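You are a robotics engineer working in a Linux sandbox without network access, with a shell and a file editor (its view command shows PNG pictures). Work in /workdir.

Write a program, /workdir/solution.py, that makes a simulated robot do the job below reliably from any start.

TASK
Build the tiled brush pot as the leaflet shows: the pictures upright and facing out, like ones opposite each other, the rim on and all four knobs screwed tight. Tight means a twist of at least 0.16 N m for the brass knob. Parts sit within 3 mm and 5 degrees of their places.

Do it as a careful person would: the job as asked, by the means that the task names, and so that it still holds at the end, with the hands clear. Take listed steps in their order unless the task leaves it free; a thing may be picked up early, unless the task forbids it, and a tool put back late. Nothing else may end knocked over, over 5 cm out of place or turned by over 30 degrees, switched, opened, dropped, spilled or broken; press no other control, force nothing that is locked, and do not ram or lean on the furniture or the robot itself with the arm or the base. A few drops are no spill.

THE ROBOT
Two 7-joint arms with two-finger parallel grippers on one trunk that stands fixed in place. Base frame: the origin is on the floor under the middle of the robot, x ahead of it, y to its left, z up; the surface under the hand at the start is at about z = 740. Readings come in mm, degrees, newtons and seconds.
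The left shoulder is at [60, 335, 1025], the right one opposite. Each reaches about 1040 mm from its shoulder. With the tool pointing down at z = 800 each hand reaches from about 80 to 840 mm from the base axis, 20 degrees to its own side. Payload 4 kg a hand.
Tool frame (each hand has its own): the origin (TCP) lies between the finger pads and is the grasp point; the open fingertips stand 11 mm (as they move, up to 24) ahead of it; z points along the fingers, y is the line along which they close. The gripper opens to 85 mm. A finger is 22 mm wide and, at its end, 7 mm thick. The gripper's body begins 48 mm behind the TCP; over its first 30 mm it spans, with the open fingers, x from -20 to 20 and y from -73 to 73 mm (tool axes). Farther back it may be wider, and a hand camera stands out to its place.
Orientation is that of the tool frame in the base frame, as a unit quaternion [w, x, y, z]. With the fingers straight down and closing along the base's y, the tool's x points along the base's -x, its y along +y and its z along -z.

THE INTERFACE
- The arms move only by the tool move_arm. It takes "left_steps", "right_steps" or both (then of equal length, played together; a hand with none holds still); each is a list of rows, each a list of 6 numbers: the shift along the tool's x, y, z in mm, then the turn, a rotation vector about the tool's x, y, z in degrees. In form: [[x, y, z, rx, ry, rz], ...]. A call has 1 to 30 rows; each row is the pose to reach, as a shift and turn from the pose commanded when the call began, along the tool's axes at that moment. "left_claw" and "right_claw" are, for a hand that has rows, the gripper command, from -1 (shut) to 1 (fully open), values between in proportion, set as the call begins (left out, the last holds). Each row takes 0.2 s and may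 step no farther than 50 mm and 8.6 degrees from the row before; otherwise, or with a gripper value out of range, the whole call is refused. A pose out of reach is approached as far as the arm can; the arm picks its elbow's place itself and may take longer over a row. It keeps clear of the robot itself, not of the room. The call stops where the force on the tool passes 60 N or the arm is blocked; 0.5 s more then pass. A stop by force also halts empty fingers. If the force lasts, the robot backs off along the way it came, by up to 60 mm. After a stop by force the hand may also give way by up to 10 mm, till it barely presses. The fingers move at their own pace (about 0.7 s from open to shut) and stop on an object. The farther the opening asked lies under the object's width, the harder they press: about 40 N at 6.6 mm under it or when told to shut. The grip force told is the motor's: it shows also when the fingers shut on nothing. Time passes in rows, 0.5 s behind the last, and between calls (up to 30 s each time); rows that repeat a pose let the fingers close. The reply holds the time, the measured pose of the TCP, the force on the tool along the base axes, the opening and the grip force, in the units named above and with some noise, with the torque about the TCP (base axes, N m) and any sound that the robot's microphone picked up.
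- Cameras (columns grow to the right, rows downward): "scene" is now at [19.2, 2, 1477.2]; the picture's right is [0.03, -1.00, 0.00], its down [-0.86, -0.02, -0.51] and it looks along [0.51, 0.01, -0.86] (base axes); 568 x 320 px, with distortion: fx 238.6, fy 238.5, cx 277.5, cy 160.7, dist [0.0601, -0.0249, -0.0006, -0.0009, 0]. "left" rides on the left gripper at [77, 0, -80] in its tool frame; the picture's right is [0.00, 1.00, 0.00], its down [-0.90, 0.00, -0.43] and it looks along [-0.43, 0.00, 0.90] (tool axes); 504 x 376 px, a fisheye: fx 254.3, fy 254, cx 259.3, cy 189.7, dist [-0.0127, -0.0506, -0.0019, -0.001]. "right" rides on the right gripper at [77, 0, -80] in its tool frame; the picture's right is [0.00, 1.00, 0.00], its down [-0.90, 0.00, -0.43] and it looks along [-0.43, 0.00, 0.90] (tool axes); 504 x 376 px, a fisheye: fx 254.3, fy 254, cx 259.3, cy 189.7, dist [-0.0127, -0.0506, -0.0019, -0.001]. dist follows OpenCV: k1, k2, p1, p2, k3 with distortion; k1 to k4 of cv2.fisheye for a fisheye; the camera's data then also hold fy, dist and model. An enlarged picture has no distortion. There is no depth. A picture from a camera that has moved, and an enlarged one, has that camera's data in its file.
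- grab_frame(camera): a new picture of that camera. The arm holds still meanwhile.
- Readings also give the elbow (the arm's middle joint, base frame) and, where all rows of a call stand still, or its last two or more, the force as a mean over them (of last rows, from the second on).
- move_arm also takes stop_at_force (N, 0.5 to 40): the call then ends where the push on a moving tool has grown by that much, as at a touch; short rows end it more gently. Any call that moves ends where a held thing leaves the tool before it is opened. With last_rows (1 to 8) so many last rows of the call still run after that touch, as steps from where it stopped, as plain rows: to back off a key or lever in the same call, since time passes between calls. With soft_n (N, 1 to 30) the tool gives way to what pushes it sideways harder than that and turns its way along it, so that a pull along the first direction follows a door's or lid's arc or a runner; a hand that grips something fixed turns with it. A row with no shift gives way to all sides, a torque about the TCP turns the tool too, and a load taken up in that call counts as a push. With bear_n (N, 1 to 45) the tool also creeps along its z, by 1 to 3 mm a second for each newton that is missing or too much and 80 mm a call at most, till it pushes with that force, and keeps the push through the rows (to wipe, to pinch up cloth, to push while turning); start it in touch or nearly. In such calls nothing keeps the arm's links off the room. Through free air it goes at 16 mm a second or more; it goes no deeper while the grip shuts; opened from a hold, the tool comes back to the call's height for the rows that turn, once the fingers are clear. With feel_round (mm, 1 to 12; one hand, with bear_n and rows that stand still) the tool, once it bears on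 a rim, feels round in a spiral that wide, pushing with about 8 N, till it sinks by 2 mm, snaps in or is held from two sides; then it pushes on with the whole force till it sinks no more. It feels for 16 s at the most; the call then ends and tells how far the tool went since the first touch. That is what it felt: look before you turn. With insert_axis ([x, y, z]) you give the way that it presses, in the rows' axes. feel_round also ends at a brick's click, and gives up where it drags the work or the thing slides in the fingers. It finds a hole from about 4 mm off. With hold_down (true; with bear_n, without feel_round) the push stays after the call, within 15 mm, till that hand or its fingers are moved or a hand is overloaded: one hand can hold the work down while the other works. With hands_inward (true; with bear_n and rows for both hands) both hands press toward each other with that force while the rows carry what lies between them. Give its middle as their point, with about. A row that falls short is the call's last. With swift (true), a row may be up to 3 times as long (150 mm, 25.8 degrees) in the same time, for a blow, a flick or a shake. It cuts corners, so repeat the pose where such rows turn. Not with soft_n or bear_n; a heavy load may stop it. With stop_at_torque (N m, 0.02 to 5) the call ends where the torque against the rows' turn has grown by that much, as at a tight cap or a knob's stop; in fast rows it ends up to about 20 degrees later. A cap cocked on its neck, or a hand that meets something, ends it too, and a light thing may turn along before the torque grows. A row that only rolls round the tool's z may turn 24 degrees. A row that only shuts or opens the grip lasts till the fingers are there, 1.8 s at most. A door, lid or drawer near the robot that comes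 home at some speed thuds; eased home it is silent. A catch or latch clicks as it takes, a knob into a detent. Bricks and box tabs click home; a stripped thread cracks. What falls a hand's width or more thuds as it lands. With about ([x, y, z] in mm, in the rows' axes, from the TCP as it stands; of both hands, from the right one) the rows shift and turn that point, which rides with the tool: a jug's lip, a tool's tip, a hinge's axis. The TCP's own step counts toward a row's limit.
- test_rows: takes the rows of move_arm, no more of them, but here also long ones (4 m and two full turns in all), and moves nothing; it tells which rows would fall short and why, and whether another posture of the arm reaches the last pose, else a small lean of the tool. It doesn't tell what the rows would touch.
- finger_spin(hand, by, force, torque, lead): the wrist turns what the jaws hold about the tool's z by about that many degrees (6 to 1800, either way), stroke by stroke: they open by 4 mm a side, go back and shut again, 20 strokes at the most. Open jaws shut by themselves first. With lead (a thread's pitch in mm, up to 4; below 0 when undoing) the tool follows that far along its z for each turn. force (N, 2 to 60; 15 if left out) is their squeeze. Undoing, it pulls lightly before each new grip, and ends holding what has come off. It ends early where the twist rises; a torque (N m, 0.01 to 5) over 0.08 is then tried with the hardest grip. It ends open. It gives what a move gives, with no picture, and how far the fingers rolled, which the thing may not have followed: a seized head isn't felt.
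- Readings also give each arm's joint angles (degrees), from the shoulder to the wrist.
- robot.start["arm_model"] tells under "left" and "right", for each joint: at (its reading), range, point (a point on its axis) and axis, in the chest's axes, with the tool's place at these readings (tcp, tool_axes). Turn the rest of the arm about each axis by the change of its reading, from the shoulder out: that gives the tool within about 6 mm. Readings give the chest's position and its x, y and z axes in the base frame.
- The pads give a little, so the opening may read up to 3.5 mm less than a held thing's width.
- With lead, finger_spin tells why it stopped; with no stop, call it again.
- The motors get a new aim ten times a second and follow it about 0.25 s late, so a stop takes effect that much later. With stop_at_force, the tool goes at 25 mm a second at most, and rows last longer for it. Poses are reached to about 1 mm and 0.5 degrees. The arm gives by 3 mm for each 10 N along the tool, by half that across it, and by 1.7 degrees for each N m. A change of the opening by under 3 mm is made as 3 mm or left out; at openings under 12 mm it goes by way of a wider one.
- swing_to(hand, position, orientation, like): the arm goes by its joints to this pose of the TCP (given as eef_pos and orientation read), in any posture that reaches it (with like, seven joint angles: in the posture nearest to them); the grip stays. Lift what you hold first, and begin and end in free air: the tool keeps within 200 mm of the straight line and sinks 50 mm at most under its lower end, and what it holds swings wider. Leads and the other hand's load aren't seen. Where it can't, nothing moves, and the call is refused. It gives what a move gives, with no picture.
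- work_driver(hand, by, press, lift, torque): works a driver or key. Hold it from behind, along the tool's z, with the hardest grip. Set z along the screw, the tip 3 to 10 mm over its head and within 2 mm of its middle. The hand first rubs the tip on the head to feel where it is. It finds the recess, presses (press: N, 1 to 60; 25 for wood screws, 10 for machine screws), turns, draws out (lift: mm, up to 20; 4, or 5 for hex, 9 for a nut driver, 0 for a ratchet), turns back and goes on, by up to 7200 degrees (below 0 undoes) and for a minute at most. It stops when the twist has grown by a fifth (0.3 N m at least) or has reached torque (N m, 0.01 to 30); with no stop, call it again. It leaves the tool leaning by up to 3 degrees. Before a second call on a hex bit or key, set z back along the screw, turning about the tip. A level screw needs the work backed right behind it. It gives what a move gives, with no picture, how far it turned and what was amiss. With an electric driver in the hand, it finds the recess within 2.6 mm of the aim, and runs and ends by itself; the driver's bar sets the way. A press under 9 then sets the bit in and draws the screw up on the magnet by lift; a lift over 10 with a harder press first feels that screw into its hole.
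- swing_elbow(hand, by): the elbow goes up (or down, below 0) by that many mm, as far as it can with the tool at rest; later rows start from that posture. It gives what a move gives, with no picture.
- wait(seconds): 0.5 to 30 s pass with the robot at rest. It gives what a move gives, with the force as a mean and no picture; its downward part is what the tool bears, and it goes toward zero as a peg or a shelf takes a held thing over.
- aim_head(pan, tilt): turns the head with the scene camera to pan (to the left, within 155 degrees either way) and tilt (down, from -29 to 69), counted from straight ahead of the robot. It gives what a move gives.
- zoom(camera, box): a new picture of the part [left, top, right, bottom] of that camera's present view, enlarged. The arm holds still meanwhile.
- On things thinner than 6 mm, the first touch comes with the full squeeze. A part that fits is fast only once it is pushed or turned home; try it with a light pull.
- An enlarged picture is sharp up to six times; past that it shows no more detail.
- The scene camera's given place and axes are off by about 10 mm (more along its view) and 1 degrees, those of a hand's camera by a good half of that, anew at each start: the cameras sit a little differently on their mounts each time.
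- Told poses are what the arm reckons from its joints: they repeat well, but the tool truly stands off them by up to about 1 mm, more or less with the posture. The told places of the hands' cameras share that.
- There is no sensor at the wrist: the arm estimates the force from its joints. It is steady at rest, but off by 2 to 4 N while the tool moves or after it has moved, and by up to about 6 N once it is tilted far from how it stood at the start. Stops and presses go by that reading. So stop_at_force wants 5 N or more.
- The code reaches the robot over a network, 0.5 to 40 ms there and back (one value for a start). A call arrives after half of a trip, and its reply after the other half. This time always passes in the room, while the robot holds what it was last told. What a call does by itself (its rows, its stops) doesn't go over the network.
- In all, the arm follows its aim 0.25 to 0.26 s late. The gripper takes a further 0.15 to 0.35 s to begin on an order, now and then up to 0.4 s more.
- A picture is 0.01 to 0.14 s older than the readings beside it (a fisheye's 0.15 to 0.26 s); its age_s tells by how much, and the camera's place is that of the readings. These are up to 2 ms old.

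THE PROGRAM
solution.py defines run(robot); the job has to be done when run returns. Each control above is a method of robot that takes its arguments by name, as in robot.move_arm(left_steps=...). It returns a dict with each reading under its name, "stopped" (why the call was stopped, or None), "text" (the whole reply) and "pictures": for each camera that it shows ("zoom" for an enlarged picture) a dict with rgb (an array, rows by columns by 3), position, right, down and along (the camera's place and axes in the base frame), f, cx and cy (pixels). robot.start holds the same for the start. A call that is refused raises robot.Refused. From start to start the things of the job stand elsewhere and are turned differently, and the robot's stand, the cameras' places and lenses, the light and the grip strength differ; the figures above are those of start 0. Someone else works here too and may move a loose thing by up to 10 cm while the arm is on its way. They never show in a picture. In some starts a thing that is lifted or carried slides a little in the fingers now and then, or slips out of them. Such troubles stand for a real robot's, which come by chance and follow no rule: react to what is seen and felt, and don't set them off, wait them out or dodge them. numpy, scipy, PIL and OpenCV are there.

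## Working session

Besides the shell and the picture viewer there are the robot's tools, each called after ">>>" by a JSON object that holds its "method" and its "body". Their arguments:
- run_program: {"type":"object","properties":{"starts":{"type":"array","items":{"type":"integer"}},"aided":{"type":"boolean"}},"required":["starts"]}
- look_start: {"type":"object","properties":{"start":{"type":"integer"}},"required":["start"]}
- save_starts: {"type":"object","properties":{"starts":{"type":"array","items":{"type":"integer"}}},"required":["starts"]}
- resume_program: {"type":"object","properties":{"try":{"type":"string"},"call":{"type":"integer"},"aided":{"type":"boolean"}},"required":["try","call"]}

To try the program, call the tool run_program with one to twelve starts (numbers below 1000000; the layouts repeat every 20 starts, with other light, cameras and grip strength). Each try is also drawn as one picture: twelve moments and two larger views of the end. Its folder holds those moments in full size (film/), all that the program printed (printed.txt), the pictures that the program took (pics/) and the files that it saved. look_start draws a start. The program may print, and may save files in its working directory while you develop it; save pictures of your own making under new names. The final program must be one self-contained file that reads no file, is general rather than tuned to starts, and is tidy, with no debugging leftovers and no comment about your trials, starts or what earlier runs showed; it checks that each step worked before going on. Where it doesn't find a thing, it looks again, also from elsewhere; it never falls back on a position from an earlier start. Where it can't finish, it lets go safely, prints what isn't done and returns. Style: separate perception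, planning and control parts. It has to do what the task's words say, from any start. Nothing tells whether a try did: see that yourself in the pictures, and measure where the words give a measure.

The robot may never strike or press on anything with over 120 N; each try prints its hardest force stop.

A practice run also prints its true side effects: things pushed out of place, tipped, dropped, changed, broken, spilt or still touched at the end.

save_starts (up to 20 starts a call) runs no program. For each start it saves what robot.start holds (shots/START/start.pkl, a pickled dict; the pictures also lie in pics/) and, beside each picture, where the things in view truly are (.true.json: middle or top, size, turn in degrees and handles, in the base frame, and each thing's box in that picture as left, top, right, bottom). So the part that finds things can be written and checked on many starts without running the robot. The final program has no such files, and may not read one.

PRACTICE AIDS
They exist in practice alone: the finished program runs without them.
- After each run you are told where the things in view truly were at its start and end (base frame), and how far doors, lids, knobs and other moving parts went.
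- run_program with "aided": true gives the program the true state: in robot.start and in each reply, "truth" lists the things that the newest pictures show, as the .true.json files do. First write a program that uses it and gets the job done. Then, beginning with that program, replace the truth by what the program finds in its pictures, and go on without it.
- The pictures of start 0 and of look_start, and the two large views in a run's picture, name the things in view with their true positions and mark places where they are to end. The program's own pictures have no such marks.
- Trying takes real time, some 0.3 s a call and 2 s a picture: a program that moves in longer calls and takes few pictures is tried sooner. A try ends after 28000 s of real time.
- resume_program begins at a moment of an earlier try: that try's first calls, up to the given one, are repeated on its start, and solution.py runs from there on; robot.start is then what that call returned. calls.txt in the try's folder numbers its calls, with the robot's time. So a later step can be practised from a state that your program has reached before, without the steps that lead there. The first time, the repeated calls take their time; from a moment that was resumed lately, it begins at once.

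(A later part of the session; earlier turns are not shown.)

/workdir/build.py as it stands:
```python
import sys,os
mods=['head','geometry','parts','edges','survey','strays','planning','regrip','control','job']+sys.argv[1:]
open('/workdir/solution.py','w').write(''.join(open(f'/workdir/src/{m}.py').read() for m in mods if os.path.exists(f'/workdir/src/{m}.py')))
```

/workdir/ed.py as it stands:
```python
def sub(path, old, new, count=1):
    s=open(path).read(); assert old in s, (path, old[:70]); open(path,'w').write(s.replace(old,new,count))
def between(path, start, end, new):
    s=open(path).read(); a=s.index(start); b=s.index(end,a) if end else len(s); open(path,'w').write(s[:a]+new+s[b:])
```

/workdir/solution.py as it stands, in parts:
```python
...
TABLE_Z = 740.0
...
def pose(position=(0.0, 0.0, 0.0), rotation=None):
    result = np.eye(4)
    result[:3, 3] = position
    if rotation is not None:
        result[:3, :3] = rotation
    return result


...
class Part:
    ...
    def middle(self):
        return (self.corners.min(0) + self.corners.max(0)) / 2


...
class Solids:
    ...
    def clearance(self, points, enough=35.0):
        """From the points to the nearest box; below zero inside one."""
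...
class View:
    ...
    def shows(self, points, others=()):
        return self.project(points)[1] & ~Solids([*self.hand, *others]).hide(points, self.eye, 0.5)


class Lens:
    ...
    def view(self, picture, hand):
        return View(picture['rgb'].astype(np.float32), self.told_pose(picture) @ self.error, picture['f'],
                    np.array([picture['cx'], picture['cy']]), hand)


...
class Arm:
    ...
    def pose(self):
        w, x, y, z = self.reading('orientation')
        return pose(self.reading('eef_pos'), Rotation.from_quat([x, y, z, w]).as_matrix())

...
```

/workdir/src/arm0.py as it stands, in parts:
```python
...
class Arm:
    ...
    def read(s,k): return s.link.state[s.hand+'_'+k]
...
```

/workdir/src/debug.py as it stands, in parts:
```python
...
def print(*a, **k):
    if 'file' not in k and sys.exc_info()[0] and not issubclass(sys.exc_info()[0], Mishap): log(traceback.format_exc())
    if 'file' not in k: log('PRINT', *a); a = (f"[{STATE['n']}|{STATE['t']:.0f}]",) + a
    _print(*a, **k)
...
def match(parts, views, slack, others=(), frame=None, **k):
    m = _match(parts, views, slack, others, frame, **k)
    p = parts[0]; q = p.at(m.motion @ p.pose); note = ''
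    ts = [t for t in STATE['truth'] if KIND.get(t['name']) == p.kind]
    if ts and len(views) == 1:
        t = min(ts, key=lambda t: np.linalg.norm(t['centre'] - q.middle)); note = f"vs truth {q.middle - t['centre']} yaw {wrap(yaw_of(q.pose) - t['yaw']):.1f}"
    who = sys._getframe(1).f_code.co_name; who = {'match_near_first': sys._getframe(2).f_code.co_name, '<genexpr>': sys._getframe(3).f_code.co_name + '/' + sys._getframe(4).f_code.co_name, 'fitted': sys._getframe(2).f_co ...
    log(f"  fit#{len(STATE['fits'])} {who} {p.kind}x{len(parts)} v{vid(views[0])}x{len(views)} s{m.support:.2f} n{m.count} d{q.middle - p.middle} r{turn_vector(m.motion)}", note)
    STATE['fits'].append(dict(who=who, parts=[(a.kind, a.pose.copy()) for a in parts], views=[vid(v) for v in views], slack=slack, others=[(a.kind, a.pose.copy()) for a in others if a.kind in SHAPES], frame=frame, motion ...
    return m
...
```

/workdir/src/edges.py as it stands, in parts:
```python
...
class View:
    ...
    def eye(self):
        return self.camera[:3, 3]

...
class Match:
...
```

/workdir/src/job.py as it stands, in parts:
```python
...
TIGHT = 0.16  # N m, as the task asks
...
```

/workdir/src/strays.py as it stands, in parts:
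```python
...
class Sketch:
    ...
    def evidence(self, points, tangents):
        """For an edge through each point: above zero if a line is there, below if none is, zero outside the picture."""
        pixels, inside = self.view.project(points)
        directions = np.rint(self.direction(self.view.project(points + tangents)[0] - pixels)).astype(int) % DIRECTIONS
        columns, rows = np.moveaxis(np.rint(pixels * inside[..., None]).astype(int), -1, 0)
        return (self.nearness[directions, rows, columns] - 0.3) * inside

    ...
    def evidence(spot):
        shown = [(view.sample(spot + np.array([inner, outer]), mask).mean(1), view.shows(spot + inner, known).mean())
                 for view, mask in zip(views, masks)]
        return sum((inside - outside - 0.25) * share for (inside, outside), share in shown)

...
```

```bash
cd /workdir; cat src/edges.py src/survey.py
```

```text
# ======================================================================================
# Perception, 1: matching a part's edges with pictures
# ======================================================================================

# How far a part may be from where it is expected: along x, y, z, then about x, y, z
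ON_TABLE = (6.0, 6.0, 0.7, 0.1, 0.1, 4.0)
UNMOVED = (2.0, 2.0, 0.7, 0.1, 0.1, 1.0)
IN_HOLDER = (4.0, 4.0, 1.0, 1.0, 1.0, 4.0)
IN_FINGERS = (1.2, 1.0, 3.0, 0.5, 0.7, 0.7)
SLIPPED = (3.0, 1.0, 7.0, 2.0, 3.0, 1.5)
ON_ROD = (1.5, 1.5, 2.0, 2.0, 2.0, 4.0)
ANY_WAY = (6.0, 6.0, 5.0, 1.0, 1.0, 3.0)

# Brightness and two colour differences; wood and table often differ only in colour
CONTRASTS = np.array([[0.3, 0.5, 0.2], [0.8, 0.0, -0.8], [0.4, -0.8, 0.4]])


@dataclass(eq=False)
class View:
    """An undistorted picture from a hand's camera."""
    image: np.ndarray
    camera: np.ndarray
    focal: float
    centre: np.ndarray
    hand: list  # the gripper and its load

    @property
    def eye(self):
        return self.camera[:3, 3]

    def project(self, points):
        """Pixel positions, and whether they are in the picture."""
        local = transform(inverse(self.camera), points)
        pixels = self.focal * local[..., :2] / np.maximum(local[..., 2:], 1.0) + self.centre
        size = np.array(self.image.shape[1::-1])
        return pixels, (local[..., 2] > 1) & np.all((pixels > 1) & (pixels < size - 2), axis=-1)

    def sample(self, points, layer=None):
        """Values of the picture, or of a layer of the same size, at a two-dimensional array of points."""
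        pixels = self.project(points)[0].astype(np.float32)
        return cv2.remap(self.image if layer is None else layer, pixels[..., 0], pixels[..., 1],
                         cv2.INTER_LINEAR, borderMode=cv2.BORDER_REPLICATE)

    def shows(self, points, others=()):
        return self.project(points)[1] & ~Solids([*self.hand, *others]).hide(points, self.eye, 0.5)


class Lens:
    """A hand's fisheye camera: where it sits on the tool and what it can see."""

    def __init__(self, picture, tool):
        self.mount = inverse(tool) @ self.told_pose(picture)
        self.error = np.eye(4)
        self.focal, self.centre = picture['f'], np.array([picture['cx'], picture['cy']])
        self.distortion = np.array(picture['dist'])
        self.size = np.array(picture['rgb'].shape[1::-1])

    @staticmethod
    def told_pose(picture):
        axes = np.column_stack([picture[name] for name in ('right', 'down', 'along')])
        return pose(picture['position'], Rotation.from_matrix(axes).as_matrix())

    def pixels(self, tool, points):
        local = transform(inverse(tool @ self.mount @ self.error), points)
        radius = np.linalg.norm(local[:, :2], axis=1, keepdims=True)
        angle = np.minimum(np.arctan2(radius, local[:, 2:]), 1.2)
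        angle = angle * (1 + angle ** (2 * np.arange(1, 5)) @ self.distortion[:4, None])
        return self.centre + self.focal * angle * unit(local[:, :2])

    def sees(self, tool, points, others):
        pixels = self.pixels(tool, points)
        inside = np.all((pixels > 5) & (pixels < self.size - 5) & (np.abs(pixels - self.centre) < 190), axis=1)
        return inside & ~Solids(others).hide(points, (tool @ self.mount @ self.error)[:3, 3], 0.5)

    def box_around(self, tool, points, margin):
        """The piece of the picture that holds the points, with a margin in millimetres."""
        around = (points[:, None] + margin * np.r_[np.eye(3), -np.eye(3)]).reshape(-1, 3)
        pixels = np.clip(self.pixels(tool, around), np.maximum(self.centre - 190, 0), np.minimum(self.centre + 190, self.size))
        half = min(max(42, np.ptp(pixels, axis=0).max() / 2), self.size.min() / 2)
        middle = np.clip((pixels.min(0) + pixels.max(0)) / 2, half, self.size - half)
        return [int(value) for value in np.r_[middle - half, middle + half]]

    def view(self, picture, hand):
        return View(picture['rgb'].astype(np.float32), self.told_pose(picture) @ self.error, picture['f'],
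                    np.array([picture['cx'], picture['cy']]), hand)


@dataclass
class Edges:
    """Visible edge points, and the contrast met at a row of offsets across each of them."""
    points: np.ndarray
    normals: np.ndarray
    grain: np.ndarray  # millimetres per pixel
    offsets: np.ndarray
    contrast: np.ndarray

    @property
    def tolerance(self):
        return np.hypot(0.25, 0.8 * self.grain)

    def slopes(self, frame):
        """How far each point moves across its edge for each small shift and turn of the frame."""
        points, normals = transform(inverse(frame), self.points), self.normals @ frame[:3, :3]
        return np.c_[normals, np.radians(np.cross(points, normals))]

    def nearest(self, expected, spread):
        """Offset and contrast of the best edge near the expected offset."""
        c = self.contrast
        peaks = (c[:, 1:-1] >= c[:, :-2]) & (c[:, 1:-1] > c[:, 2:])
        nearness = np.exp(-0.5 * ((self.offsets[1:-1] - expected[:, None]) / spread[:, None]) ** 2)
        best = np.argmax(peaks * c[:, 1:-1] * nearness, axis=1) + 1
        rows = np.arange(len(c))
        before, at, after = (c[rows, best + k] for k in (-1, 0, 1))
        between = np.clip(0.5 * (before - after) / np.minimum(before - 2 * at + after, -1e-6), -0.5, 0.5)
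        return self.offsets[best] + between * (self.offsets[1] - self.offsets[0]), at * peaks[rows, best - 1]

    def support(self, expected):
        """How much more contrast lies at the expected offsets than a little beside them."""
        agreement = []
        for aside in (0.0, -2.5, 2.5):
            aim = expected + aside * self.tolerance
            offsets, contrast = self.nearest(aim, self.tolerance)
            agreement.append(np.mean(contrast * np.exp(-0.5 * ((offsets - aim) / (0.8 * self.tolerance)) ** 2)))
        return float(agreement[0] - np.mean(agreement[1:]))


@dataclass
class Match:
    motion: np.ndarray  # takes the parts from where they were expected to where they are
    support: float  # how clearly the pictures show their edges there, from about 0 to 1
    count: int

    @property
    def found(self):
        return self.support > 0.25


def visible_edges(parts, view, others):
    points = np.concatenate([transform(part.pose, part.shape.points) for part in parts])
    tangents = np.concatenate([part.shape.tangents @ part.pose[:3, :3].T for part in parts])
    faces = np.concatenate([part.shape.faces @ part.pose[:3, :3].T for part in parts])
    sharp = np.concatenate([part.shape.sharp for part in parts])
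    sight = unit(view.eye - points)
    facing = np.einsum('nkj,nj->nk', faces, sight) > 0
    normals = np.cross(tangents, sight)
    keep = np.where(sharp, facing.any(1), facing[:, 0] != facing[:, 1]) & (np.linalg.norm(normals, axis=1) > 0.15)
    keep[keep] = view.shows(points[keep], others) & ~Solids(parts).hide(points[keep], view.eye, -0.4)
    return points[keep], unit(normals[keep]), np.cross(sight, unit(normals))[keep]


def read_edges(parts, views, others, reach):
    offsets = np.linspace(-reach, reach, 81)
    step = offsets[1] - offsets[0]
    rows = []
    for view in views:
        points, normals, tangents = visible_edges(parts, view, others)
        if len(points) == 0:
            continue
        grain = transform(inverse(view.camera), points)[:, 2] / view.focal
        across = points[:, None] + offsets[:, None] * normals[:, None]
        colours = np.mean([view.sample(across + (k * grain[:, None] * tangents)[:, None]) for k in (-2, 0, 2)], axis=0)
        blur = max(0.8, np.median(grain) / step, 0.1 / step)
        change = ndimage.gaussian_filter1d(colours @ CONTRASTS.T, blur, axis=1, order=1, mode='nearest')
        level = ndimage.gaussian_filter1d(colours.mean(2), 6 * blur, axis=1, mode='nearest')
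        strength = np.linalg.norm(change, axis=2) * blur / (level + 25)
        strength = np.maximum(strength - 0.7 * ndimage.gaussian_filter1d(strength, 4 * blur, axis=1, mode='nearest'), 0)
        rows.append((points, normals, grain, strength / (strength + 0.02)))
    if not rows:
        return None
    points, normals, grain, contrast = (np.concatenate(column) for column in zip(*rows))
    return Edges(points, normals, grain, offsets, contrast)


def search_motion(edges, frame, slack, so_far, scales):
    """The motion, within the slack, that lays the edges on the most contrast; searched ever more finely."""
    random = np.random.default_rng(0)
    chosen = random.permutation(len(edges.points))[:400]
    slopes, contrast = edges.slopes(frame)[chosen], edges.contrast[chosen]
    step = edges.offsets[1] - edges.offsets[0]
    best = np.zeros((1, 6))
    for scale in scales:
        spread = np.linalg.inv(6 * slopes.T @ slopes / len(slopes) / scale ** 2 + np.diag(slack ** -2))
        tries = best[random.integers(len(best), size=2000)] + random.multivariate_normal(np.zeros(6), spread, 2000)
        tries = np.r_[best, tries]
        smooth = ndimage.gaussian_filter1d(contrast, max(0.7, min(1.5, 0.25 * scale) / step), axis=1, mode='constant')
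        smooth = np.pad(smooth, ((0, 0), (1, 1)))
        columns = np.clip(np.rint((tries @ slopes.T - edges.offsets[0]) / step).astype(int) + 1, 0, smooth.shape[1] - 1)
        likelihood = np.exp(-0.01 * np.sum(((so_far + tries) / slack) ** 2, axis=1))
        best = tries[np.argsort(-smooth[np.arange(len(slopes)), columns].mean(1) * likelihood)[:30]]
    return best[0]


def refine_motion(edges, frame, slack, so_far):
    """A robust least-squares step onto the nearest edges, and how well it lands on them."""
    slopes, tolerance = edges.slopes(frame), edges.tolerance
    motion = np.zeros(6)
    for spread in (1.5, 1.0, 1.0):
        offsets, contrast = edges.nearest(slopes @ motion, 1.5 * spread * tolerance)
        misfit = (offsets - slopes @ motion) / tolerance
        weights = contrast / (1 + (misfit / spread) ** 2) ** 2 / tolerance ** 2 * min(1.0, 100 / len(offsets))
        motion = np.linalg.solve(slopes.T @ (weights[:, None] * slopes) + np.diag(slack ** -2),
                                 slopes.T @ (weights * offsets) - so_far / slack ** 2)
    return motion, edges.support(slopes @ motion)


def support(parts, views, others):
    """How clearly the views show the parts' edges just where they are."""
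    edges = read_edges(parts, views, others, 3.5)
    return edges.support(np.zeros(len(edges.points))) if edges else 0.0


def match(parts, views, slack, others=(), frame=None):
    """Move the parts as one body, about the frame, till their edges lie on those in the views."""
    slack = np.array(slack, float)
    frame = pose(parts[0].middle, parts[0].pose[:3, :3]) if frame is None else frame
    step, clearness, edges = np.zeros(6), 0.0, None
    for reach, scales in ((2.5 * slack[:3].max() + 2, (30, 3, 1.5, 0.8)), (3.5, (1.2, 0.8, 0.5, 0.25)), (3.5, None)):
        moved = frame @ pose(step[:3], turn(step[3:]))
        edges = read_edges([part.at(moved @ inverse(frame) @ part.pose) for part in parts], views, others, reach)
        if edges is None or len(edges.points) < 15:
            return Match(np.eye(4), 0.0, 0)
        pivot = pose(moved[:3, 3], frame[:3, :3])
        if scales:
            step = step + search_motion(edges, pivot, slack, step, scales)
        else:
            change, clearness = refine_motion(edges, pivot, slack, step)
            step = step + change
    return Match(frame @ pose(step[:3], turn(step[3:])) @ inverse(frame), clearness, len(edges.points))


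def clearest(matches):
    """The first of the matches, unless a later one is clearly better."""
    best = None
    for seen in matches:
        if best is None or seen.support > best.support + 0.06:
            best = seen
    return best


def match_near_first(parts, views, slacks, others=(), frame=None):
    return clearest(match(parts, views, slack, others, frame) for slack in slacks)


def match_held(guesses, view, tool):
    """The motion from the first guess to where the view shows a held part, which may be near any of the guesses."""
    def near(guess, slack):
        seen = match([guess], [view], slack, frame=tool)
        return replace(seen, motion=seen.motion @ guess.pose @ inverse(guesses[0].pose))

    others = [near(guess, SLIPPED) for guess in guesses]
    return clearest([near(guesses[0], IN_FINGERS), max(others, key=lambda seen: seen.support)])


def camera_error(views, poses):
    """How a camera really sits against its told place, from the poses that it saw of the pot's base."""
    centre = pose(UP * ROD_TIP / 2)

    def misfit(guess):
        error, base = pose(guess[:3], turn(guess[3:6])), upright(*guess[6:]) @ centre
        rows = [guess[:3] / 6, guess[3:6] / 1.0, [(guess[8] - TABLE_Z) / 0.3]]
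        for view, seen in zip(views, poses):
            off = inverse(base) @ view.camera @ error @ inverse(view.camera) @ seen @ centre
            rows += [off[:3, 3] / 0.5, turn_vector(off) / 0.15]
        return np.concatenate(rows)

    start = np.r_[np.zeros(6), poses[0][:2, 3], TABLE_Z, yaw_of(poses[0])]
    result = least_squares(misfit, start, loss='soft_l1')
    return pose(result.x[:3], turn(result.x[3:6])), upright(*result.x[6:]), float(np.sqrt(np.mean(result.fun ** 2)))


def calibration(views, base, others):
    """A camera's error and the true pose of the base, from views all round it; None if they do not agree.

    What the first views tell of the error helps to find the base in the others.
    """
    error, misfit, poses = np.eye(4), np.inf, {}
    for view in views + views:
        corrected = replace(view, camera=view.camera @ error)
        seen = match([base], [corrected], ANY_WAY, others)
        poses.pop(view, None)
        if seen.found:
            poses[view] = view.camera @ inverse(corrected.camera) @ seen.motion @ base.pose
            error, base_pose, misfit = camera_error(list(poses), list(poses.values()))
            base = base.at(base_pose)
    return (error, base.pose) if len(poses) >= len(views) - 1 and misfit < 1.5 else None


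# ======================================================================================
# Perception, 2: finding things on the table
# ======================================================================================

CELL = 2.0
MAP_X, MAP_Y = np.meshgrid(np.arange(200, 940, CELL), np.arange(-700, 700, CELL), indexing='ij')

# A footprint: its half sizes, those of its window, and the turn after which it looks the same
FOOTPRINTS = {
    'base': ((64, 64), None, 90), 'rim': ((60, 60), (35, 35), 90), 'knob': ((7, 7), None, 1),
    'stand': ((35, 125), None, 180), 'rack': ((47.5, 125), None, 180),
}


class TableMap:
    """The table from above. Only what several views agree on is kept, so tall things do not smear."""

    def __init__(self, views, others=()):
        cells = np.dstack([MAP_X, MAP_Y, np.full(MAP_X.shape, TABLE_Z + 8)])
        warmth, light = zip(*(self.layers(view, cells, others) for view in views))
        self.warmth = self.agreed(warmth)
        self.wood = np.clip((self.warmth - 0.15) / 0.2, 0, 1)
        self.paper = np.clip((self.agreed(light) - 0.1) / 0.2, 0, 1)

    @staticmethod
    def layers(view, cells, others):
        """How much redder and how much lighter than the bare table each cell looks."""
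        coarse = cells[::5, ::5]
        shown = view.shows(coarse.reshape(-1, 3), others).reshape(coarse.shape[:2])
        shown = ndimage.binary_erosion(shown, border_value=1).repeat(5, 0).repeat(5, 1)
        colour = np.log(view.sample(cells) + 4)
        warmth, light = colour[..., 0] - colour[..., 2], colour.mean(2)
        middle = shown & (MAP_X > 340) & (MAP_X < 700) & (np.abs(MAP_Y) < 480)
        if not middle.any():
            return np.full(shown.shape, np.inf), np.full(shown.shape, np.inf)
        warmth -= np.percentile(warmth[middle], 35)
        light -= np.median(light[middle & (np.abs(warmth) < 0.08)])
        return np.where(shown, warmth, np.inf), np.where(shown, light, np.inf)

    @staticmethod
    def agreed(layers):
        """The lower quartile over the views that show a cell."""
        rank = np.isfinite(layers).sum(0) // 4
        values = np.take_along_axis(np.sort(layers, axis=0), rank[None], axis=0)[0]
        return np.where(np.isfinite(values), values, 0).astype(np.float32)

    @staticmethod
    def best_place(layer, pattern, size, yaws):
        """Where a pattern, a function that says what is inside and outside it, fits the layer best."""
        steps = np.arange(-size, size + 1, CELL)
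        x, y = np.meshgrid(steps, steps, indexing='ij')
        best = (-np.inf, None)
        for yaw in yaws:
            cos, sin = np.cos(np.radians(yaw)), np.sin(np.radians(yaw))
            inside, outside = pattern(cos * x + sin * y, cos * y - sin * x)
            kernel = (inside / inside.sum() - outside / outside.sum()).astype(np.float32)
            scores = cv2.filter2D(layer, -1, kernel, borderType=cv2.BORDER_CONSTANT)
            cell = np.unravel_index(np.argmax(scores), scores.shape)
            if scores[cell] > best[0]:
                best = (scores[cell], upright(MAP_X[cell], MAP_Y[cell], TABLE_Z, yaw))
        return best

    def take(self, kind):
        """The best wood-coloured footprint of this kind, if there is one; it is then rubbed out."""
        (half_x, half_y), window, period = FOOTPRINTS[kind]
        gap = 9 if kind == 'knob' else 2

        def pattern(x, y):
            beyond = np.maximum(np.abs(x) - half_x, np.abs(y) - half_y)
            hollow = (np.abs(x) < window[0]) & (np.abs(y) < window[1]) if window else np.zeros(x.shape, bool)
            return (beyond < 0) & ~hollow, ((beyond > gap) & (beyond < gap + 10)) | hollow

        size = 2 * round(np.hypot(half_x + gap + 10, half_y + gap + 10) / 2)
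        score, place = self.best_place(self.wood, pattern, size, np.arange(0, period, 3))
        return self.rub_out(Part(kind, place), 5) if score > 0.55 else None

    def take_knobs(self, count):
        knobs = []
        for _ in range(count + 4):
            knob = self.take('knob')
            if knob is None or len(knobs) == count:
                break
            if self.warmth[np.hypot(MAP_X - knob.pose[0, 3], MAP_Y - knob.pose[1, 3]) < 8].mean() > 0.5:
                knobs.append(knob)
        return knobs

    def take_leaflet(self):
        """The tent card, by the long bright foot that it turns to the robot."""
        def pattern(x, y):
            span = np.abs(y) < 210
            beside = (np.abs(y) > 214) & (np.abs(y) < 240) & (x > 0) & (x < 30)
            return span & (x > 0) & (x < 30), (span & (x < -4) & (x > -24)) | beside

        score, place = self.best_place(np.maximum(self.paper, self.wood), pattern, 244, np.arange(-30, 31, 2))
        return self.rub_out(Part('leaflet', place), 8) if score > 0.5 else None

    def without(self, parts):
        for part in parts:
            self.rub_out(part, 5)
        return self

    def rub_out(self, part, margin):
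        low, high = part.shape.boxes[:, 0].min(0) - margin, part.shape.boxes[:, 1].max(0) + margin
        cells = transform(inverse(part.pose), np.dstack([MAP_X, MAP_Y, np.full(MAP_X.shape, TABLE_Z + 8)]))
        covered = np.all((cells > low) & (cells < high), axis=2)
        self.wood[covered] = self.paper[covered] = 0
        return part


def picture_on(tile, views, others):
    """Which picture the views show on the tile's -y face: a red fish, a blue flower or none."""
    x, z = np.meshgrid(np.linspace(-26, 26, 27), np.linspace(48, 84, 19))
    points = transform(tile.pose, np.dstack([x, np.full(x.shape, -3.6), z]))
    colours = []
    for view in views:
        if unit(view.eye - tile.middle) @ tile.pose[:3, 1] < -0.12:
            colours.append(view.sample(points).reshape(-1, 3)[view.shows(points.reshape(-1, 3), others)])
    if sum(map(len, colours)) < 200:
        return None
    colours = np.log(np.concatenate(colours) + 4)
    red, green, blue = (colours - np.median(colours - colours.mean(1, keepdims=True), axis=0)).T
    fish, flower = np.mean(red - green > 0.22), np.mean(blue - red > 0.22)
    if max(fish, flower) < 0.08:
        return None
    return 'fish' if fish > flower else 'flower'


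def turned_to_grooves(post, views, others):
    """The post's pose, turned by quarters so that its grooves lie where the views show notches in its top."""
    sides = [post.pose @ upright(0, 0, 0, yaw) for yaw in range(0, 360, 90)]
    notched = np.array([support([Part('post', side, SHAPES['notch'])], views, others) for side in sides])
    return sides[np.argmax(notched + np.roll(notched, -1))]


def locate(part, view, others, slacks=None):
    """The pose of an upright part near where it is expected, or None."""
    slacks = slacks or ((UNMOVED, ON_TABLE) if part.kind in ('rim', 'knob') else (IN_HOLDER,))
    slack = slacks[-1]
    seen = match_near_first([part], [view], slacks, others)
    part = part.at(seen.motion @ part.pose)
    turns = {'post': lambda: [turned_to_grooves(part, [view], others)],
             'knob': lambda: [part.pose @ upright(0, 0, 0, yaw) for yaw in (0, -10, 10)]}.get(part.kind, lambda: [part.pose])
    seen, start = max(((match([part.at(start)], [view], (1, 1, *slack[2:]), others), start) for start in turns()),
                      key=lambda pair: pair[0].support)
    return seen.motion @ start if seen.found else None


def identify(expected, view, others):
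    """The post or tile that stands at a place in a holder, or None; a tile counts only if its picture shows."""
    found = locate(expected, view, others)
    if found is None:
        return None
    if expected.kind == 'post':
        return expected.at(found)
    for tile in (expected.at(found), expected.at(found @ upright(0, 0, 0, 180))):
        tile.picture = picture_on(tile, [view], others)
        if tile.picture:
            return tile
    return None
```

```bash
cd /workdir; cat src/strays.py src/regrip.py
```

```text
# ======================================================================================
# Perception, 3: finding parts that have fallen, however they lie
# ======================================================================================

ANY_POSE = (3.0, 3.0, 3.0, 3.0, 3.0, 3.0)
NEARLY = (1.0, 1.0, 1.0, 1.0, 1.0, 1.0)
SIZES = {'post': (24.0, 24.0, POST_HEIGHT), 'tile': (74.5, 7.0, TILE_HEIGHT - 0.5), 'rim': (120.0, 120.0, RIM_HEIGHT)}
DIRECTIONS = 12


class Sketch:
    """The straight lines in a view, and how near each pixel is to one of each direction."""

    def __init__(self, view):
        self.view = view
        tones = np.log(cv2.GaussianBlur(view.image, (0, 0), 0.8) + 15)
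        layers = (100 * tones.mean(2) - 280, 120 * (tones[..., 0] - tones[..., 2]) + 100)
        found = [cv2.createLineSegmentDetector().detect(np.clip(layer, 0, 255).astype(np.uint8))[0] for layer in layers]
        lines = np.concatenate([np.zeros((0, 2, 2))] + [np.reshape(some, (-1, 2, 2)) for some in found if some is not None])
        spans = lines[:, 1] - lines[:, 0]
        self.nearness = np.zeros((DIRECTIONS, *view.image.shape[:2]), np.float32)
        for direction in range(DIRECTIONS):
            canvas = np.ones(view.image.shape[:2], np.uint8)
            alike = np.abs(wrap(self.direction(spans) - direction, DIRECTIONS)) < 1
            cv2.polylines(canvas, list(np.rint(lines[alike]).astype(np.int32)), False, 0)
            self.nearness[direction] = np.exp(-0.5 * (cv2.distanceTransform(canvas, cv2.DIST_L2, 3) / 2.5) ** 2)
        long = lines[np.linalg.norm(spans, axis=1) > 25]
        self.rays = np.dstack([(long - view.centre) / view.focal, np.ones((len(long), 2))]) @ view.camera[:3, :3].T

    @staticmethod
    def direction(spans):
        return np.arctan2(spans[..., 1], spans[..., 0]) * DIRECTIONS / np.pi

    def evidence(self, points, tangents):
        """For an edge through each point: above zero if a line is there, below if none is, zero outside the picture."""
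        pixels, inside = self.view.project(points)
        directions = np.rint(self.direction(self.view.project(points + tangents)[0] - pixels)).astype(int) % DIRECTIONS
        columns, rows = np.moveaxis(np.rint(pixels * inside[..., None]).astype(int), -1, 0)
        return (self.nearness[directions, rows, columns] - 0.3) * inside

    def crossings(self, other):
        """Both ends of every line in space that a line here and a line in the other view could show."""
        planes = np.cross(other.rays[:, 0], other.rays[:, 1])
        depths = (planes @ (other.view.eye - self.view.eye))[:, None] / (np.einsum('aek,bk->abe', self.rays, planes) + 1e-9)
        ends = self.view.eye + depths[..., None] * self.rays[:, None]
        sights = unit(ends.mean(2) - other.view.eye)
        spread = np.einsum('bk,bk->b', *unit(other.rays).swapaxes(0, 1))
        between = np.all(np.einsum('abk,bek->abe', sights, unit(other.rays)) > spread[:, None], axis=2)
        length = np.linalg.norm(ends[:, :, 1] - ends[:, :, 0], axis=2)
        heights = ends[..., 2] - TABLE_Z
        fits = between & (length > 30) & (length < 130) & np.all((heights > -4) & (heights < 230), axis=2)
        return np.nonzero(fits)[0], ends[fits]


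def unexplained_edges(sketches, known):
    """Both ends of the straight edges in space that several views show and that belong to nothing known."""
    solids, edges = Solids(known), []
    for sketch in sketches:
        lines, ends = map(np.concatenate, zip(*(sketch.crossings(other) for other in sketches if other is not sketch)))
        spans = ends[:, 1:] - ends[:, :1]
        points = ends[:, :1] + np.linspace(0.1, 0.9, 6)[:, None] * spans
        scores = sum(other.evidence(points, unit(spans)).mean(1) for other in sketches)
        for line in np.unique(lines):
            best = np.argmax(np.where(lines == line, scores, -np.inf))
            middle = ends[best].mean(0)
            if scores[best] > 1.2 and middle[2] > TABLE_Z + 1.5 and max(solids.clearance(point[None]) for point in points[best]) > 3:
                edges.append((scores[best], ends[best]))
    distinct = []
    for _, ends in sorted(edges, key=lambda edge: -edge[0]):
        if all(min(np.abs(ends - other).max(), np.abs(ends[::-1] - other).max()) > 5 for other in distinct):
            distinct.append(ends)
    return distinct[:150]


def boxes_on(edge, size):
    """Poses of a box that has a corner at an end of the edge and one of its own long edges along it."""
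    poses = []
    for (start, end), axis in itertools.product((edge, edge[::-1]), {size.index(length) for length in size if length > 70}):
        along = unit(end - start)
        across = unit(np.cross(along, (0.31, 0.52, 0.8)))
        frame = np.roll(np.column_stack([along, across, np.cross(along, across)]), axis, axis=1)
        poses += [pose(start, turn(along * roll) @ frame) @ pose((size[0] / 2, size[1] / 2, 0)) for roll in range(0, 360, 8)]
    return poses


def guess_boxes(kind, views, known):
    """Box-like parts that the views suggest, the likeliest first, each with a plain shape."""
    size = SIZES[kind]
    coarse, fine = (plain_shape(size[0] / 2, size[1] / 2, size[2], spacing) for spacing in (20.0, 4.0))
    sketches = [Sketch(view) for view in views]
    poses = np.reshape([boxes_on(edge, size) for edge in unexplained_edges(sketches, known)], (-1, 4, 4))
    points = np.einsum('nij,pj->npi', poses[:, :3, :3], coarse.points) + poses[:, None, :3, 3]
    lowest = points[..., 2].min(1)
    possible = (lowest > TABLE_Z - 5) & (lowest < TABLE_Z + ROD_TIP)
    poses, points = poses[possible], points[possible]
    tangents = np.einsum('nij,pj->npi', poses[:, :3, :3], coarse.tangents)
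    scores = np.zeros(len(poses))
    for sketch in sketches:
        sight = np.einsum('nji,nj->ni', poses[:, :3, :3], sketch.view.eye - poses[:, :3, 3])[:, None] - coarse.points
        facing = (np.einsum('pfk,npk->npf', coarse.faces, sight) > 0).any(2)
        scores += (sketch.evidence(points, tangents) * facing).mean(1)
    solids, guesses = Solids(known), []
    for i in np.argsort(-scores)[:3000]:
        part = Part(kind, poses[i], fine)
        distances = np.array([np.linalg.norm(part.middle - other.middle) for other in guesses])
        if np.all(distances > 8) and np.sum(distances < 60) < 3 and solids.clearance(points[i]) > -3.5:
            guesses.append(part)
        if len(guesses) == 14:
            break
    fits = sorted((fitted(part, views, ANY_POSE, known) for part in guesses), key=lambda fit: -fit[0])
    return [part for clearness, part in fits if clearness > 0.25]


def brass_in(view):
    """Which pixels look like brass, a purer yellow than any wood."""
    tones = np.log(cv2.GaussianBlur(view.image, (0, 0), 1.0) + 6)
    red, green, blue = np.moveaxis(tones, 2, 0)
    return ((2 * green - red - blue > 0.55) & (red - green > -0.03)).astype(np.uint8)


def guess_knobs(views, known):
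    """Knobs, taken to stand upright, where several views show a spot of brass; the likeliest first."""
    masks, rays = [brass_in(view) for view in views], []
    for view, mask in zip(views, masks):
        _, _, sizes, middles = cv2.connectedComponentsWithStats(cv2.morphologyEx(mask, cv2.MORPH_OPEN, np.ones((3, 3))))
        sights = np.c_[(middles - view.centre) / view.focal, np.ones(len(middles))] @ view.camera[:3, :3].T
        rays += [(view.eye, unit(sight)) for sight in sights[1:][sizes[1:, cv2.CC_STAT_AREA] > 20]]
    spots = []
    for (eye, sight), (other_eye, other_sight) in itertools.combinations(rays, 2):
        if sight @ other_sight < 0.985:
            (depth, _), (miss,), _, _ = np.linalg.lstsq(np.c_[sight, -other_sight], other_eye - eye, rcond=None)
            spot = eye + depth * sight
            if miss < 5 ** 2 and TABLE_Z + 3 < spot[2] < TABLE_Z + ROD_TIP + 20:
                spots.append(spot)
    inner, outer = (np.c_[polygon(radius, 12), np.zeros(12)] for radius in (6, 18))
    solids, knobs = Solids(known), []

    def evidence(spot):
        shown = [(view.sample(spot + np.array([inner, outer]), mask).mean(1), view.shows(spot + inner, known).mean())
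                 for view, mask in zip(views, masks)]
        return sum((inside - outside - 0.25) * share for (inside, outside), share in shown)

    for score, spot in sorted(((evidence(spot), spot) for spot in spots if solids.clearance(spot[None]) > 4), key=lambda pair: -pair[0]):
        if score > 0.5 and all(np.linalg.norm(spot - knob.middle) > 16 for knob in knobs):
            knobs.append(Part('knob', pose(spot - UP * 9.5)))
    return knobs


def guess_strays(kind, views, known):
    guesses = guess_knobs(views, known) if kind == 'knob' else guess_boxes(kind, views, known)
    return [part for part in guesses if 230 < part.middle[0] < 920 and abs(part.middle[1]) < 760]


def still_there(parts, views, known):
    """Those of the parts that the views suggest to be about where they were."""
    fits = [fitted(part, views, ANY_POSE, known) for part in parts]
    return [part for clearness, part in fits if clearness > 0.2]


def guess_seated(kind, places, base, views, known):
    """Parts that the views suggest in the pot's free places; a post may have come down on its rod turned any way."""
    yaws = (0, 30, 60) if kind == 'post' else (0,)
    fits = [best_fit([Part(kind, base.pose @ seats(kind, place)[0] @ upright(0, 0, 4 * bool(yaw), yaw)) for yaw in yaws],
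                     views, ANY_POSE, known) for place in places]
    return [part for clearness, part in sorted(fits, key=lambda fit: -fit[0]) if clearness > 0.2]


def fitted(part, views, slack, others):
    """How clearly the views show the part near its pose, and the part as they show it."""
    seen = match([part], views, slack, others)
    return seen.support, part.at(seen.motion @ part.pose)


def best_fit(parts, views, slack, others):
    return max((fitted(part, views, slack, others) for part in parts), key=lambda fit: fit[0])


def turned_about_middle(part, vector):
    middle = pose((0, 0, part.shape.boxes[:, 1, 2].max() / 2))
    return part.at(part.pose @ middle @ pose(rotation=turn(vector)) @ inverse(middle))


def recognise_post(guess, views, others):
    post = Part('post', guess.pose)
    post = best_fit([turned_about_middle(post, UP * yaw) for yaw in range(0, 360, 90)], views, NEARLY, others)[1]
    ways = [post, turned_about_middle(post, 180 * unit(np.array([1.0, 1.0, 0.0])))]
    return max(ways, key=lambda way: support([Part('post', way.pose, SHAPES['post ends'])], views, others))


def yellow_stripe(tile, views, others):
    """How much yellower than its middle the top of the tile's -y face looks."""
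    x, z = np.meshgrid(np.linspace(-33, 33, 23), (95.5, 84, 70, 55))
    points = transform(tile.pose, np.dstack([x, np.full(x.shape, -3.6), z]))
    stripes = [0.0]
    for view in views:
        shown = view.shows(points.reshape(-1, 3), others).reshape(x.shape)
        if unit(view.eye - tile.middle) @ tile.pose[:3, 1] < -0.12 and shown.mean(1).min() > 0.2:
            tones = np.log(view.sample(points) + 4)
            yellow = tones[..., :2].min(2) - tones[..., 2]
            stripes.append(np.median(yellow[0][shown[0]]) - np.median(yellow[1:][shown[1:]]))
    return max(stripes)


def recognise_tile(guess, views, others):
    """A tile that hides its picture is taken to have it underneath, with its top towards the robot."""
    tile = fitted(Part('tile', guess.pose), views, NEARLY, others)[1]
    ways = [turned_about_middle(tile, vector) for vector in np.r_[np.zeros((1, 3)), 180 * np.eye(3)]]
    tile = max(ways, key=lambda way: yellow_stripe(way, views, others))
    if yellow_stripe(tile, views, others) > 0.3:
        tile.picture = picture_on(tile, views, others)
        return tile
    return max(ways, key=lambda way: way.pose[2, 1] + way.pose[2, 2] - 0.2 * way.pose[0, 2])


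def recognise_rim(guess, views, others):
    rim = Part('rim', guess.pose)
    return fitted(rim if rim.pose[2, 2] > 0 else turned_about_middle(rim, (180, 0, 0)), views, NEARLY, others)[1]


def bore_evidence(knob, views, others):
    """1 if the views that face the knob's foot show a dark hole in it, -1 if they show none, 0 if none faces it."""
    rings = transform(knob.pose, [np.c_[polygon(radius, 12), np.zeros(12)] for radius in (1.2, 5.2)])
    facing = [view for view in views if unit(view.eye - knob.middle) @ knob.pose[:3, 2] < -0.3 and view.shows(rings[0], others).all()]
    tones = [np.median(np.log(view.sample(rings).mean(2) + 4), axis=1) for view in facing]
    return np.sign(np.median([outer - inner for inner, outer in tones]) - 0.5) if tones else 0


def recognise_knob(guess, views, others):
    """Tries the knob's axis in every direction, then its flats; its bore tells its foot from its dome."""
    nearer = [knob for knob in guess_knobs(views, others) if np.linalg.norm(knob.middle - guess.middle) < 15]
    knob = Part('knob', pose(nearer[0].pose[:3, 3] if nearer else guess.middle - UP * 9.5))
    ways = [turned_about_middle(knob, turn(UP * heading) @ (tilt, 0, 0))
            for tilt, count in ((0, 1), (35, 6), (65, 9), (90, 12), (125, 9), (155, 6), (180, 1))
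            for heading in np.arange(count) * 360 / count]
    knob = best_fit(ways, views, (1.5, 1.5, 1.5, 12, 12, 8), others)[1]
    fits = [best_fit([turned_about_middle(way, UP * yaw) for yaw in (0, -10, 10)], views, (1, 1, 1, 4, 4, 4), others)
            for way in (knob, turned_about_middle(knob, (180, 0, 0)))]
    return max(fits, key=lambda fit: fit[0] + 0.2 * bore_evidence(fit[1], views, others))[1]


def recognise(guess, views, others):
    """The part that close views show near a guess, with its pose and which way round it is; or None."""
    if guess.kind != 'knob':
        guess = fitted(guess, views, ANY_POSE, others)[1]
    recognisers = {'post': recognise_post, 'tile': recognise_tile, 'rim': recognise_rim, 'knob': recognise_knob}
    part = recognisers[guess.kind](guess, views, others)
    clearness = np.median([fitted(part, [view], NEARLY, others)[0] for view in views])
    return part if clearness > 0.33 else None


# ======================================================================================
# Planning, 2: standing up a part that has fallen
# ======================================================================================

MOST_TILT = 62.0  # of the tool
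FINGER_ROOM = 10.0  # how much wider than the part the fingers open
APPROACH = 45.0
LAID_DOWN = 8.0  # the cost of leaving a part lying, to be stood up with another grip
GRAZING = 20.0  # the cost of a grip that has no room to spare
TABLE_SPOTS = list(itertools.product(range(430, 721, 58), range(-480, 401, 55)))

# Patches that the pads can take: a frame whose y axis is the closing line, the width, and half sizes along x and z
PATCHES = {
    'post': [(upright(0, 0, z, yaw), 24.0, 12, 15) for z in (18, 52, 87) for yaw in (0, 90)],
    'tile': [(upright(x, 0, z), 7.0, 14, 14) for x, z in itertools.product((-23, 0, 23), (14, 50, 84)) if x or z != 50]
    + [(upright(0, 0, z, 90), 74.5, 3.5, 12) for z in (20, 50, 80)],
    'rim': [(upright(0, 0, 0, side) @ pose((0, 47.5, 6)), 25.0, 15, 6) for side in range(0, 360, 90)],
    'knob': [(upright(0, 0, 8.7, yaw), 21.2, 2.9, 4.6) for yaw in range(0, 180, 30)]
    + [(pose((0, 0, 9.5), turn([90, 0, 0])), 19.0, 2.5, 2.5)],
}
LYING_TURNS = {'post': range(0, 360, 90), 'tile': range(0, 360, 90), 'rim': (), 'knob': range(0, 360, 30)}
HARMLESS_DROP = {'post': 0.0, 'tile': 0.0, 'rim': 0.0, 'knob': 2.5}


@dataclass
class Regrip:
    hand: str
    width: float
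    grasp: np.ndarray
    rest: np.ndarray = None


def on_table(part, rotation):
    """The part's pose, turned that way, with its middle over the origin and its lowest point on the table."""
    turned = part.at(pose(rotation=rotation))
    lowest = transform(turned.pose, part.shape.points)[:, 2].min()
    return pose((*-turned.middle[:2], TABLE_Z - lowest), rotation)


def resting_ways(part):
    """(Cost, pose) for standing upright, for lying with the top towards -x and for standing on the head."""
    lying = [(LAID_DOWN, turn([0, 0, -90]) @ turn([90, 0, 0]) @ turn(UP * yaw)) for yaw in LYING_TURNS[part.kind]]
    ways = [(0.0, np.eye(3)), *lying, (2 * LAID_DOWN, turn([180, 0, 0]))]
    return [(cost, on_table(part, rotation)) for cost, rotation in ways]


def headroom(tool, width):
    """How far the gripper stays over the table, with more to spare the farther back it is."""
    body = gripper_shape(width).skin
    spare = 0.1 * np.maximum(fingertip_reach(width) - 12 - body[:, 2], 0)
    return float(np.min(transform(tool, body)[:, 2] - spare)) - TABLE_Z


def slanting_grasps(part):
    """(Cost, width, tool pose in the part's frame) for grips that suit the part as it lies and some way to rest it."""
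    offsets = np.array(list(itertools.product(range(-12, 13, 2), [0], range(-7, 19))), float)
    ways = resting_ways(part)
    for (frame, width, half_x, half_z), angle, roll in itertools.product(PATCHES[part.kind], range(0, 360, 15), (0, 180)):
        tip = fingertip_reach(width)
        aimed = backed(frame @ pose(rotation=turn([0, angle, 0]) @ turn(UP * roll)), tip)
        pick = part.pose @ aimed
        if tool_tilt(pick) > MOST_TILT:
            continue
        grid = list(itertools.product(np.linspace(-half_x, half_x, 9), [0], np.linspace(-half_z, half_z, 9)))
        patch = transform(inverse(aimed) @ frame, grid) - offsets[:, None]
        areas = 4 * half_x * half_z * np.mean((np.abs(patch[..., 0]) < 11) & (patch[..., 2] < tip), axis=1)
        areas[headroom(pick, width) + offsets @ pick[2, :3] < 1] = 0
        lever = np.linalg.norm(transform(part.pose, frame[:3, 3]) - part.middle)
        for _, rest in ways:
            put = rest @ aimed
            if tool_tilt(put) <= MOST_TILT:
                usable = areas * (headroom(put, width) + offsets @ put[2, :3] > 1 - HARMLESS_DROP[part.kind])
                merit = usable - 0.3 * np.linalg.norm(offsets, axis=1)
                for best in {np.argmax(merit * (offsets[:, 2] <= depth)) for depth in (np.inf, -1, -7)}:
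                    if usable[best] > 15:
                        cost = 40 / usable[best] + lever / 60 + (tool_tilt(pick) / 50) ** 2
                        yield cost, width, aimed @ pose(offsets[best])
                if usable.max() > 15:
                    break


def tightness(tool, width, solids):
    """How tight it is for the opened gripper on its way down and along its fingers to a pose.

    The last stretch is made by feel, so there it may graze something if there is no other way.
    """
    body, ready = gripper_body(min(width + FINGER_ROOM, 85)), backed(tool, APPROACH)
    near = min(room(backed(tool, back), body, solids) for back in (0, 15, 30))
    if near < -2:
        return np.inf
    far = min(room(raised(ready, up), body, solids) for up in (0, 35, 70, 110))
    return np.inf if far < 3 else (max(0, 20 - min(near, far)) / 10) ** 2 + GRAZING * (near < 1.5)


def free_spots(others):
    """(Cost, place) for the spots on the table that have room round them."""
    solids = Solids(others)
    gaps = [solids.clearance(np.array([(x, y, TABLE_Z + 5)]), 130) for x, y in TABLE_SPOTS]
    return [(((130 - gap) / 40) ** 2, np.array([x, y, TABLE_Z])) for (x, y), gap in zip(TABLE_SPOTS, gaps) if gap > 40]


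def plan_rests(hand, tool, held, width, spots, solids):
    """Goes through (cost, pose) for putting down a part that is held at a pose, the best first."""
    grasp, options = inverse(held.pose), []
    for way_cost, way in resting_ways(held):
        tilt = tool_tilt(way @ grasp)
        if tilt > MOST_TILT + 4 or headroom(way @ grasp, width) < -0.5 - HARMLESS_DROP[held.kind]:
            continue
        for (cost, spot), yaw in itertools.product(spots, range(-45, 46, 30) if way_cost else range(0, 360, 30)):
            rest = upright(*spot[:2], 0, bearing(spot - shoulder(hand)) + yaw) @ way
            cost += way_cost + (tilt / 50) ** 2 + flat_distance(rest, tool) / 400
            options.append((cost, rest))

    def further_cost(rest):
        put = rest @ grasp
        cost = strain(hand, put) + strain(hand, raised(put, 60)) + abs(winding(hand, put) - winding(hand, tool)) / 300
        if np.isinf(cost) or solids.clearance(held.at(rest).skin) < 15:
            return np.inf
        return cost + tightness(put, width, solids)

    return ranked(options, further_cost)


def plan_regrips(part, others, whim):
    """Goes through the ways to take a part from where it lies and put it down better, the best first."""
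    spots, solids, itself = free_spots(others), Solids(others), Solids([part])
    options = []
    for (cost, width, grasp), hand in itertools.product(slanting_grasps(part), SIDES):
        pick = part.pose @ grasp
        cost += whim() + strain(hand, pick) + strain(hand, backed(pick, APPROACH))
        options.append((cost, Regrip(hand, width, grasp)))

    def further_cost(plan):
        pick = part.pose @ plan.grasp
        cost = np.inf if tightness(pick, plan.width, itself) > GRAZING else tightness(pick, plan.width, solids)
        if np.isinf(cost):
            return cost
        rests = plan_rests(plan.hand, pick, part.at(inverse(plan.grasp)), plan.width, spots, solids)
        rest_cost, plan.rest = next(rests, (np.inf, None))
        return cost + rest_cost

    return (plan for _, plan in ranked(options, further_cost))


def rest_as_held(hand, part, spots):
    """Where to lower a part just as it is held, if there is no better way to put it down."""
    spot = min(spots, key=lambda option: option[0] + np.linalg.norm(option[1] - shoulder(hand)) / 100)[1]
    return shifted(on_table(part, part.pose[:3, :3]), (*spot[:2], 0))
```

```bash
cd /workdir; python - <<'E'
from ed import *
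sub('src/edges.py',"    count: int\n","")
sub('src/edges.py',"return Match(np.eye(4), 0.0, 0)","return Match(np.eye(4), 0.0)")
sub('src/edges.py',"clearness, len(edges.points))","clearness)")
sub('src/edges.py',"    step, clearness, edges = np.zeros(6), 0.0, None\n","    step, clearness = np.zeros(6), 0.0\n")
sub('src/debug.py'," n{m.count}","")
E
python build.py; python - <<'E'
import ast,re,collections
s=open('/workdir/solution.py').read(); t=ast.parse(s)
names=collections.Counter(re.findall(r'[A-Za-z_]\w*',s))
defs=[]
for n in ast.walk(t):
    if isinstance(n,(ast.FunctionDef,ast.ClassDef)): defs.append(n.name)
    if isinstance(n,ast.Name) and isinstance(n.ctx,ast.Store): defs.append(n.id)
    if isinstance(n,ast.Attribute) and isinstance(n.ctx,ast.Store): defs.append(n.attr)
    if isinstance(n,(ast.Import,ast.ImportFrom)): defs+= [(a.asname or a.name) for a in n.names]
print('once:',[d for d in set(defs) if names[d]<2])
for f in ast.walk(t):
    if isinstance(f,ast.FunctionDef):
        st={n.id for n in ast.walk(f) if isinstance(n,ast.Name) and isinstance(n.ctx,ast.Store)}|{a.arg for a in f.args.args}
        ld={n.id for n in ast.walk(f) if isinstance(n,ast.Name) and isinstance(n.ctx,ast.Load)}
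        if st-ld-{'_','self'}: print(f.name,st-ld-{'_'})
top=collections.Counter(n.name for n in t.body if isinstance(n,(ast.FunctionDef,ast.ClassDef))); print([k for k,v in top.items() if v>1])
for i,l in enumerate(s.split('\n')):
    if len(l)>128: print(i+1,len(l),l.strip()[:150])
E
```

```text
once: ['run', '__post_init__']
[]
948 133 if scores[best] > 1.2 and middle[2] > TABLE_Z + 1.5 and max(solids.clearance(point[None]) for point in points[best]) > 3:
1025 137 for score, spot in sorted(((evidence(spot), spot) for spot in spots if solids.clearance(spot[None]) > 4), key=lambda pair: -pair[0]):
1105 134 facing = [view for view in views if unit(view.eye - knob.middle) @ knob.pose[:3, 2] < -0.3 and view.shows(rings[0], others).all()]
2143 129 fish_sides = {(place + (part.picture == 'flower')) % 2 for (_, place), part in mounted.items() if part.picture} or {0, 1}
2148 130 ('twist', None, [place for place in range(4) if ('knob', place) in mounted and self.knobs[place].twist < TIGHT]),
```

```bash
cd /workdir; python - <<'E'
from ed import *
p='src/strays.py'
sub(p,'''            middle = ends[best].mean(0)
            if scores[best] > 1.2 and middle[2] > TABLE_Z + 1.5 and max(solids.clearance(point[None]) for point in points[best]) > 3:
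''','''            is_plain = scores[best] > 1.2 and ends[best, :, 2].mean() > TABLE_Z + 1.5
            if is_plain and max(solids.clearance(point[None]) for point in points[best]) > 3:
''')
sub(p,'''    for score, spot in sorted(((evidence(spot), spot) for spot in spots if solids.clearance(spot[None]) > 4), key=lambda pair: -pair[0]):
''','''    scored = [(evidence(spot), spot) for spot in spots if solids.clearance(spot[None]) > 4]
    for score, spot in sorted(scored, key=lambda pair: -pair[0]):
''')
sub(p,'''knob.pose[:3, 2] < -0.3 and view.shows(rings[0], others).all()]''','''knob.pose[:3, 2] < -0.3
              and view.shows(rings[0], others).all()]''')
p='src/job.py'
sub(p,'''        fish_sides = {(place + (part.picture == 'flower')) % 2 for (_, place), part in mounted.items() if part.picture} or {0, 1}
''','''        pictures = {place: part.picture for (kind, place), part in mounted.items() if kind == 'tile'}
        fish_sides = {(place + (picture == 'flower')) % 2 for place, picture in pictures.items()} or {0, 1}
''')
sub(p,'''                 ('twist', None, [place for place in range(4) if ('knob', place) in mounted and self.knobs[place].twist < TIGHT]),
''','''                 ('twist', None, [place for kind, place in mounted if kind == 'knob' and self.knobs[place].twist < TIGHT]),
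''')
E
python build.py; python -c "import solution"; sed -n '/^class Builder/,/def do_step/p' solution.py; cp solution.py final_a.py
```

```text
class Builder:
    def __init__(self, robot):
        self.bench = Bench(robot)
        self.knobs = [Screwing() for _ in range(4)]
        self.setbacks = 0  # since the pot last grew
        self.pulls = 0
        self.random = np.random.default_rng(0)

    def whim(self):
        """A little chance in the costs of plans, so that one that has failed is not tried over and over."""
        return self.random.uniform(0, 2.0 * max(self.setbacks - 1, 0))

    def steps_left(self):
        """What the leaflet still asks for, in its order: each entry is a kind, a picture and the places open to it."""
        mounted, free = self.bench.mounted, self.bench.free_places
        pictures = {place: part.picture for (kind, place), part in mounted.items() if kind == 'tile'}
        fish_sides = {(place + (picture == 'flower')) % 2 for place, picture in pictures.items()} or {0, 1}
        steps = [('post', None, free('post')),
                 ('tile', 'fish', [place for place in free('tile') if place % 2 in fish_sides]),
                 ('tile', 'flower', [place for place in free('tile') if place % 2 not in fish_sides or len(fish_sides) == 2]),
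                 ('rim', None, free('rim')),
                 ('twist', None, [place for kind, place in mounted if kind == 'knob' and self.knobs[place].twist < TIGHT]),
                 ('knob', None, free('knob'))]
        return [step for step in steps if step[2]]

    def build(self):
        """Work through the steps, looking anew after each mishap, till they are done or nothing helps."""
        in_doubt = True
        for _ in range(MOST_STEPS):
            if not self.steps_left() or self.setbacks > MOST_SETBACKS:
                return
            try:
                if in_doubt:
                    self.free_hands()
                    self.bench.take_stock()
                    in_doubt = self.draw_base_nearer()
                else:
                    self.do_step(*self.steps_left()[0])
            except SETBACKS as mishap:
                print(f'Looking again: {mishap}.')
                self.setbacks += 1
                in_doubt = True

    def free_hands(self):
        """Put down what is held, and take the fingers off whatever else they are on."""
        for arm in self.bench.arms.values():
            if arm.load:
                self.put_down(arm)
            elif arm.lost:
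                self.bench.lose_track_of(arm.lost)
            if arm.reading('grip_force') > 5:
                arm.set_opening(arm.opening + FINGER_ROOM)
            arm.lost = None

    def draw_base_nearer(self):
        """Draw the bare base by one of its rods if another is barely in reach; tells whether that was done."""
        bench = self.bench
        is_far = not bench.mounted and screwing_stretch(bench.base) > EASY_STRETCH
        plan = plan_pull(bench.base, Solids(bench.surroundings())) if is_far and self.pulls < 2 else None
        if plan is None:
            return False
        hand, grip, shift = plan
        arm, self.pulls = bench.arms[hand], self.pulls + 1
        arm.set_opening(24)
        bench.go(arm, raised(grip, 40))
        if not arm.feel_to(grip, 8.0, 5.0):
            arm.set_opening(0)
            arm.glide(shifted(grip, shift), step=3.0, stop_at_force=20.0)
            arm.set_opening(24)
        arm.glide(raised(arm.pose, 40), step=10.0)
        return True

    def do_step(self, kind, picture, places):
```

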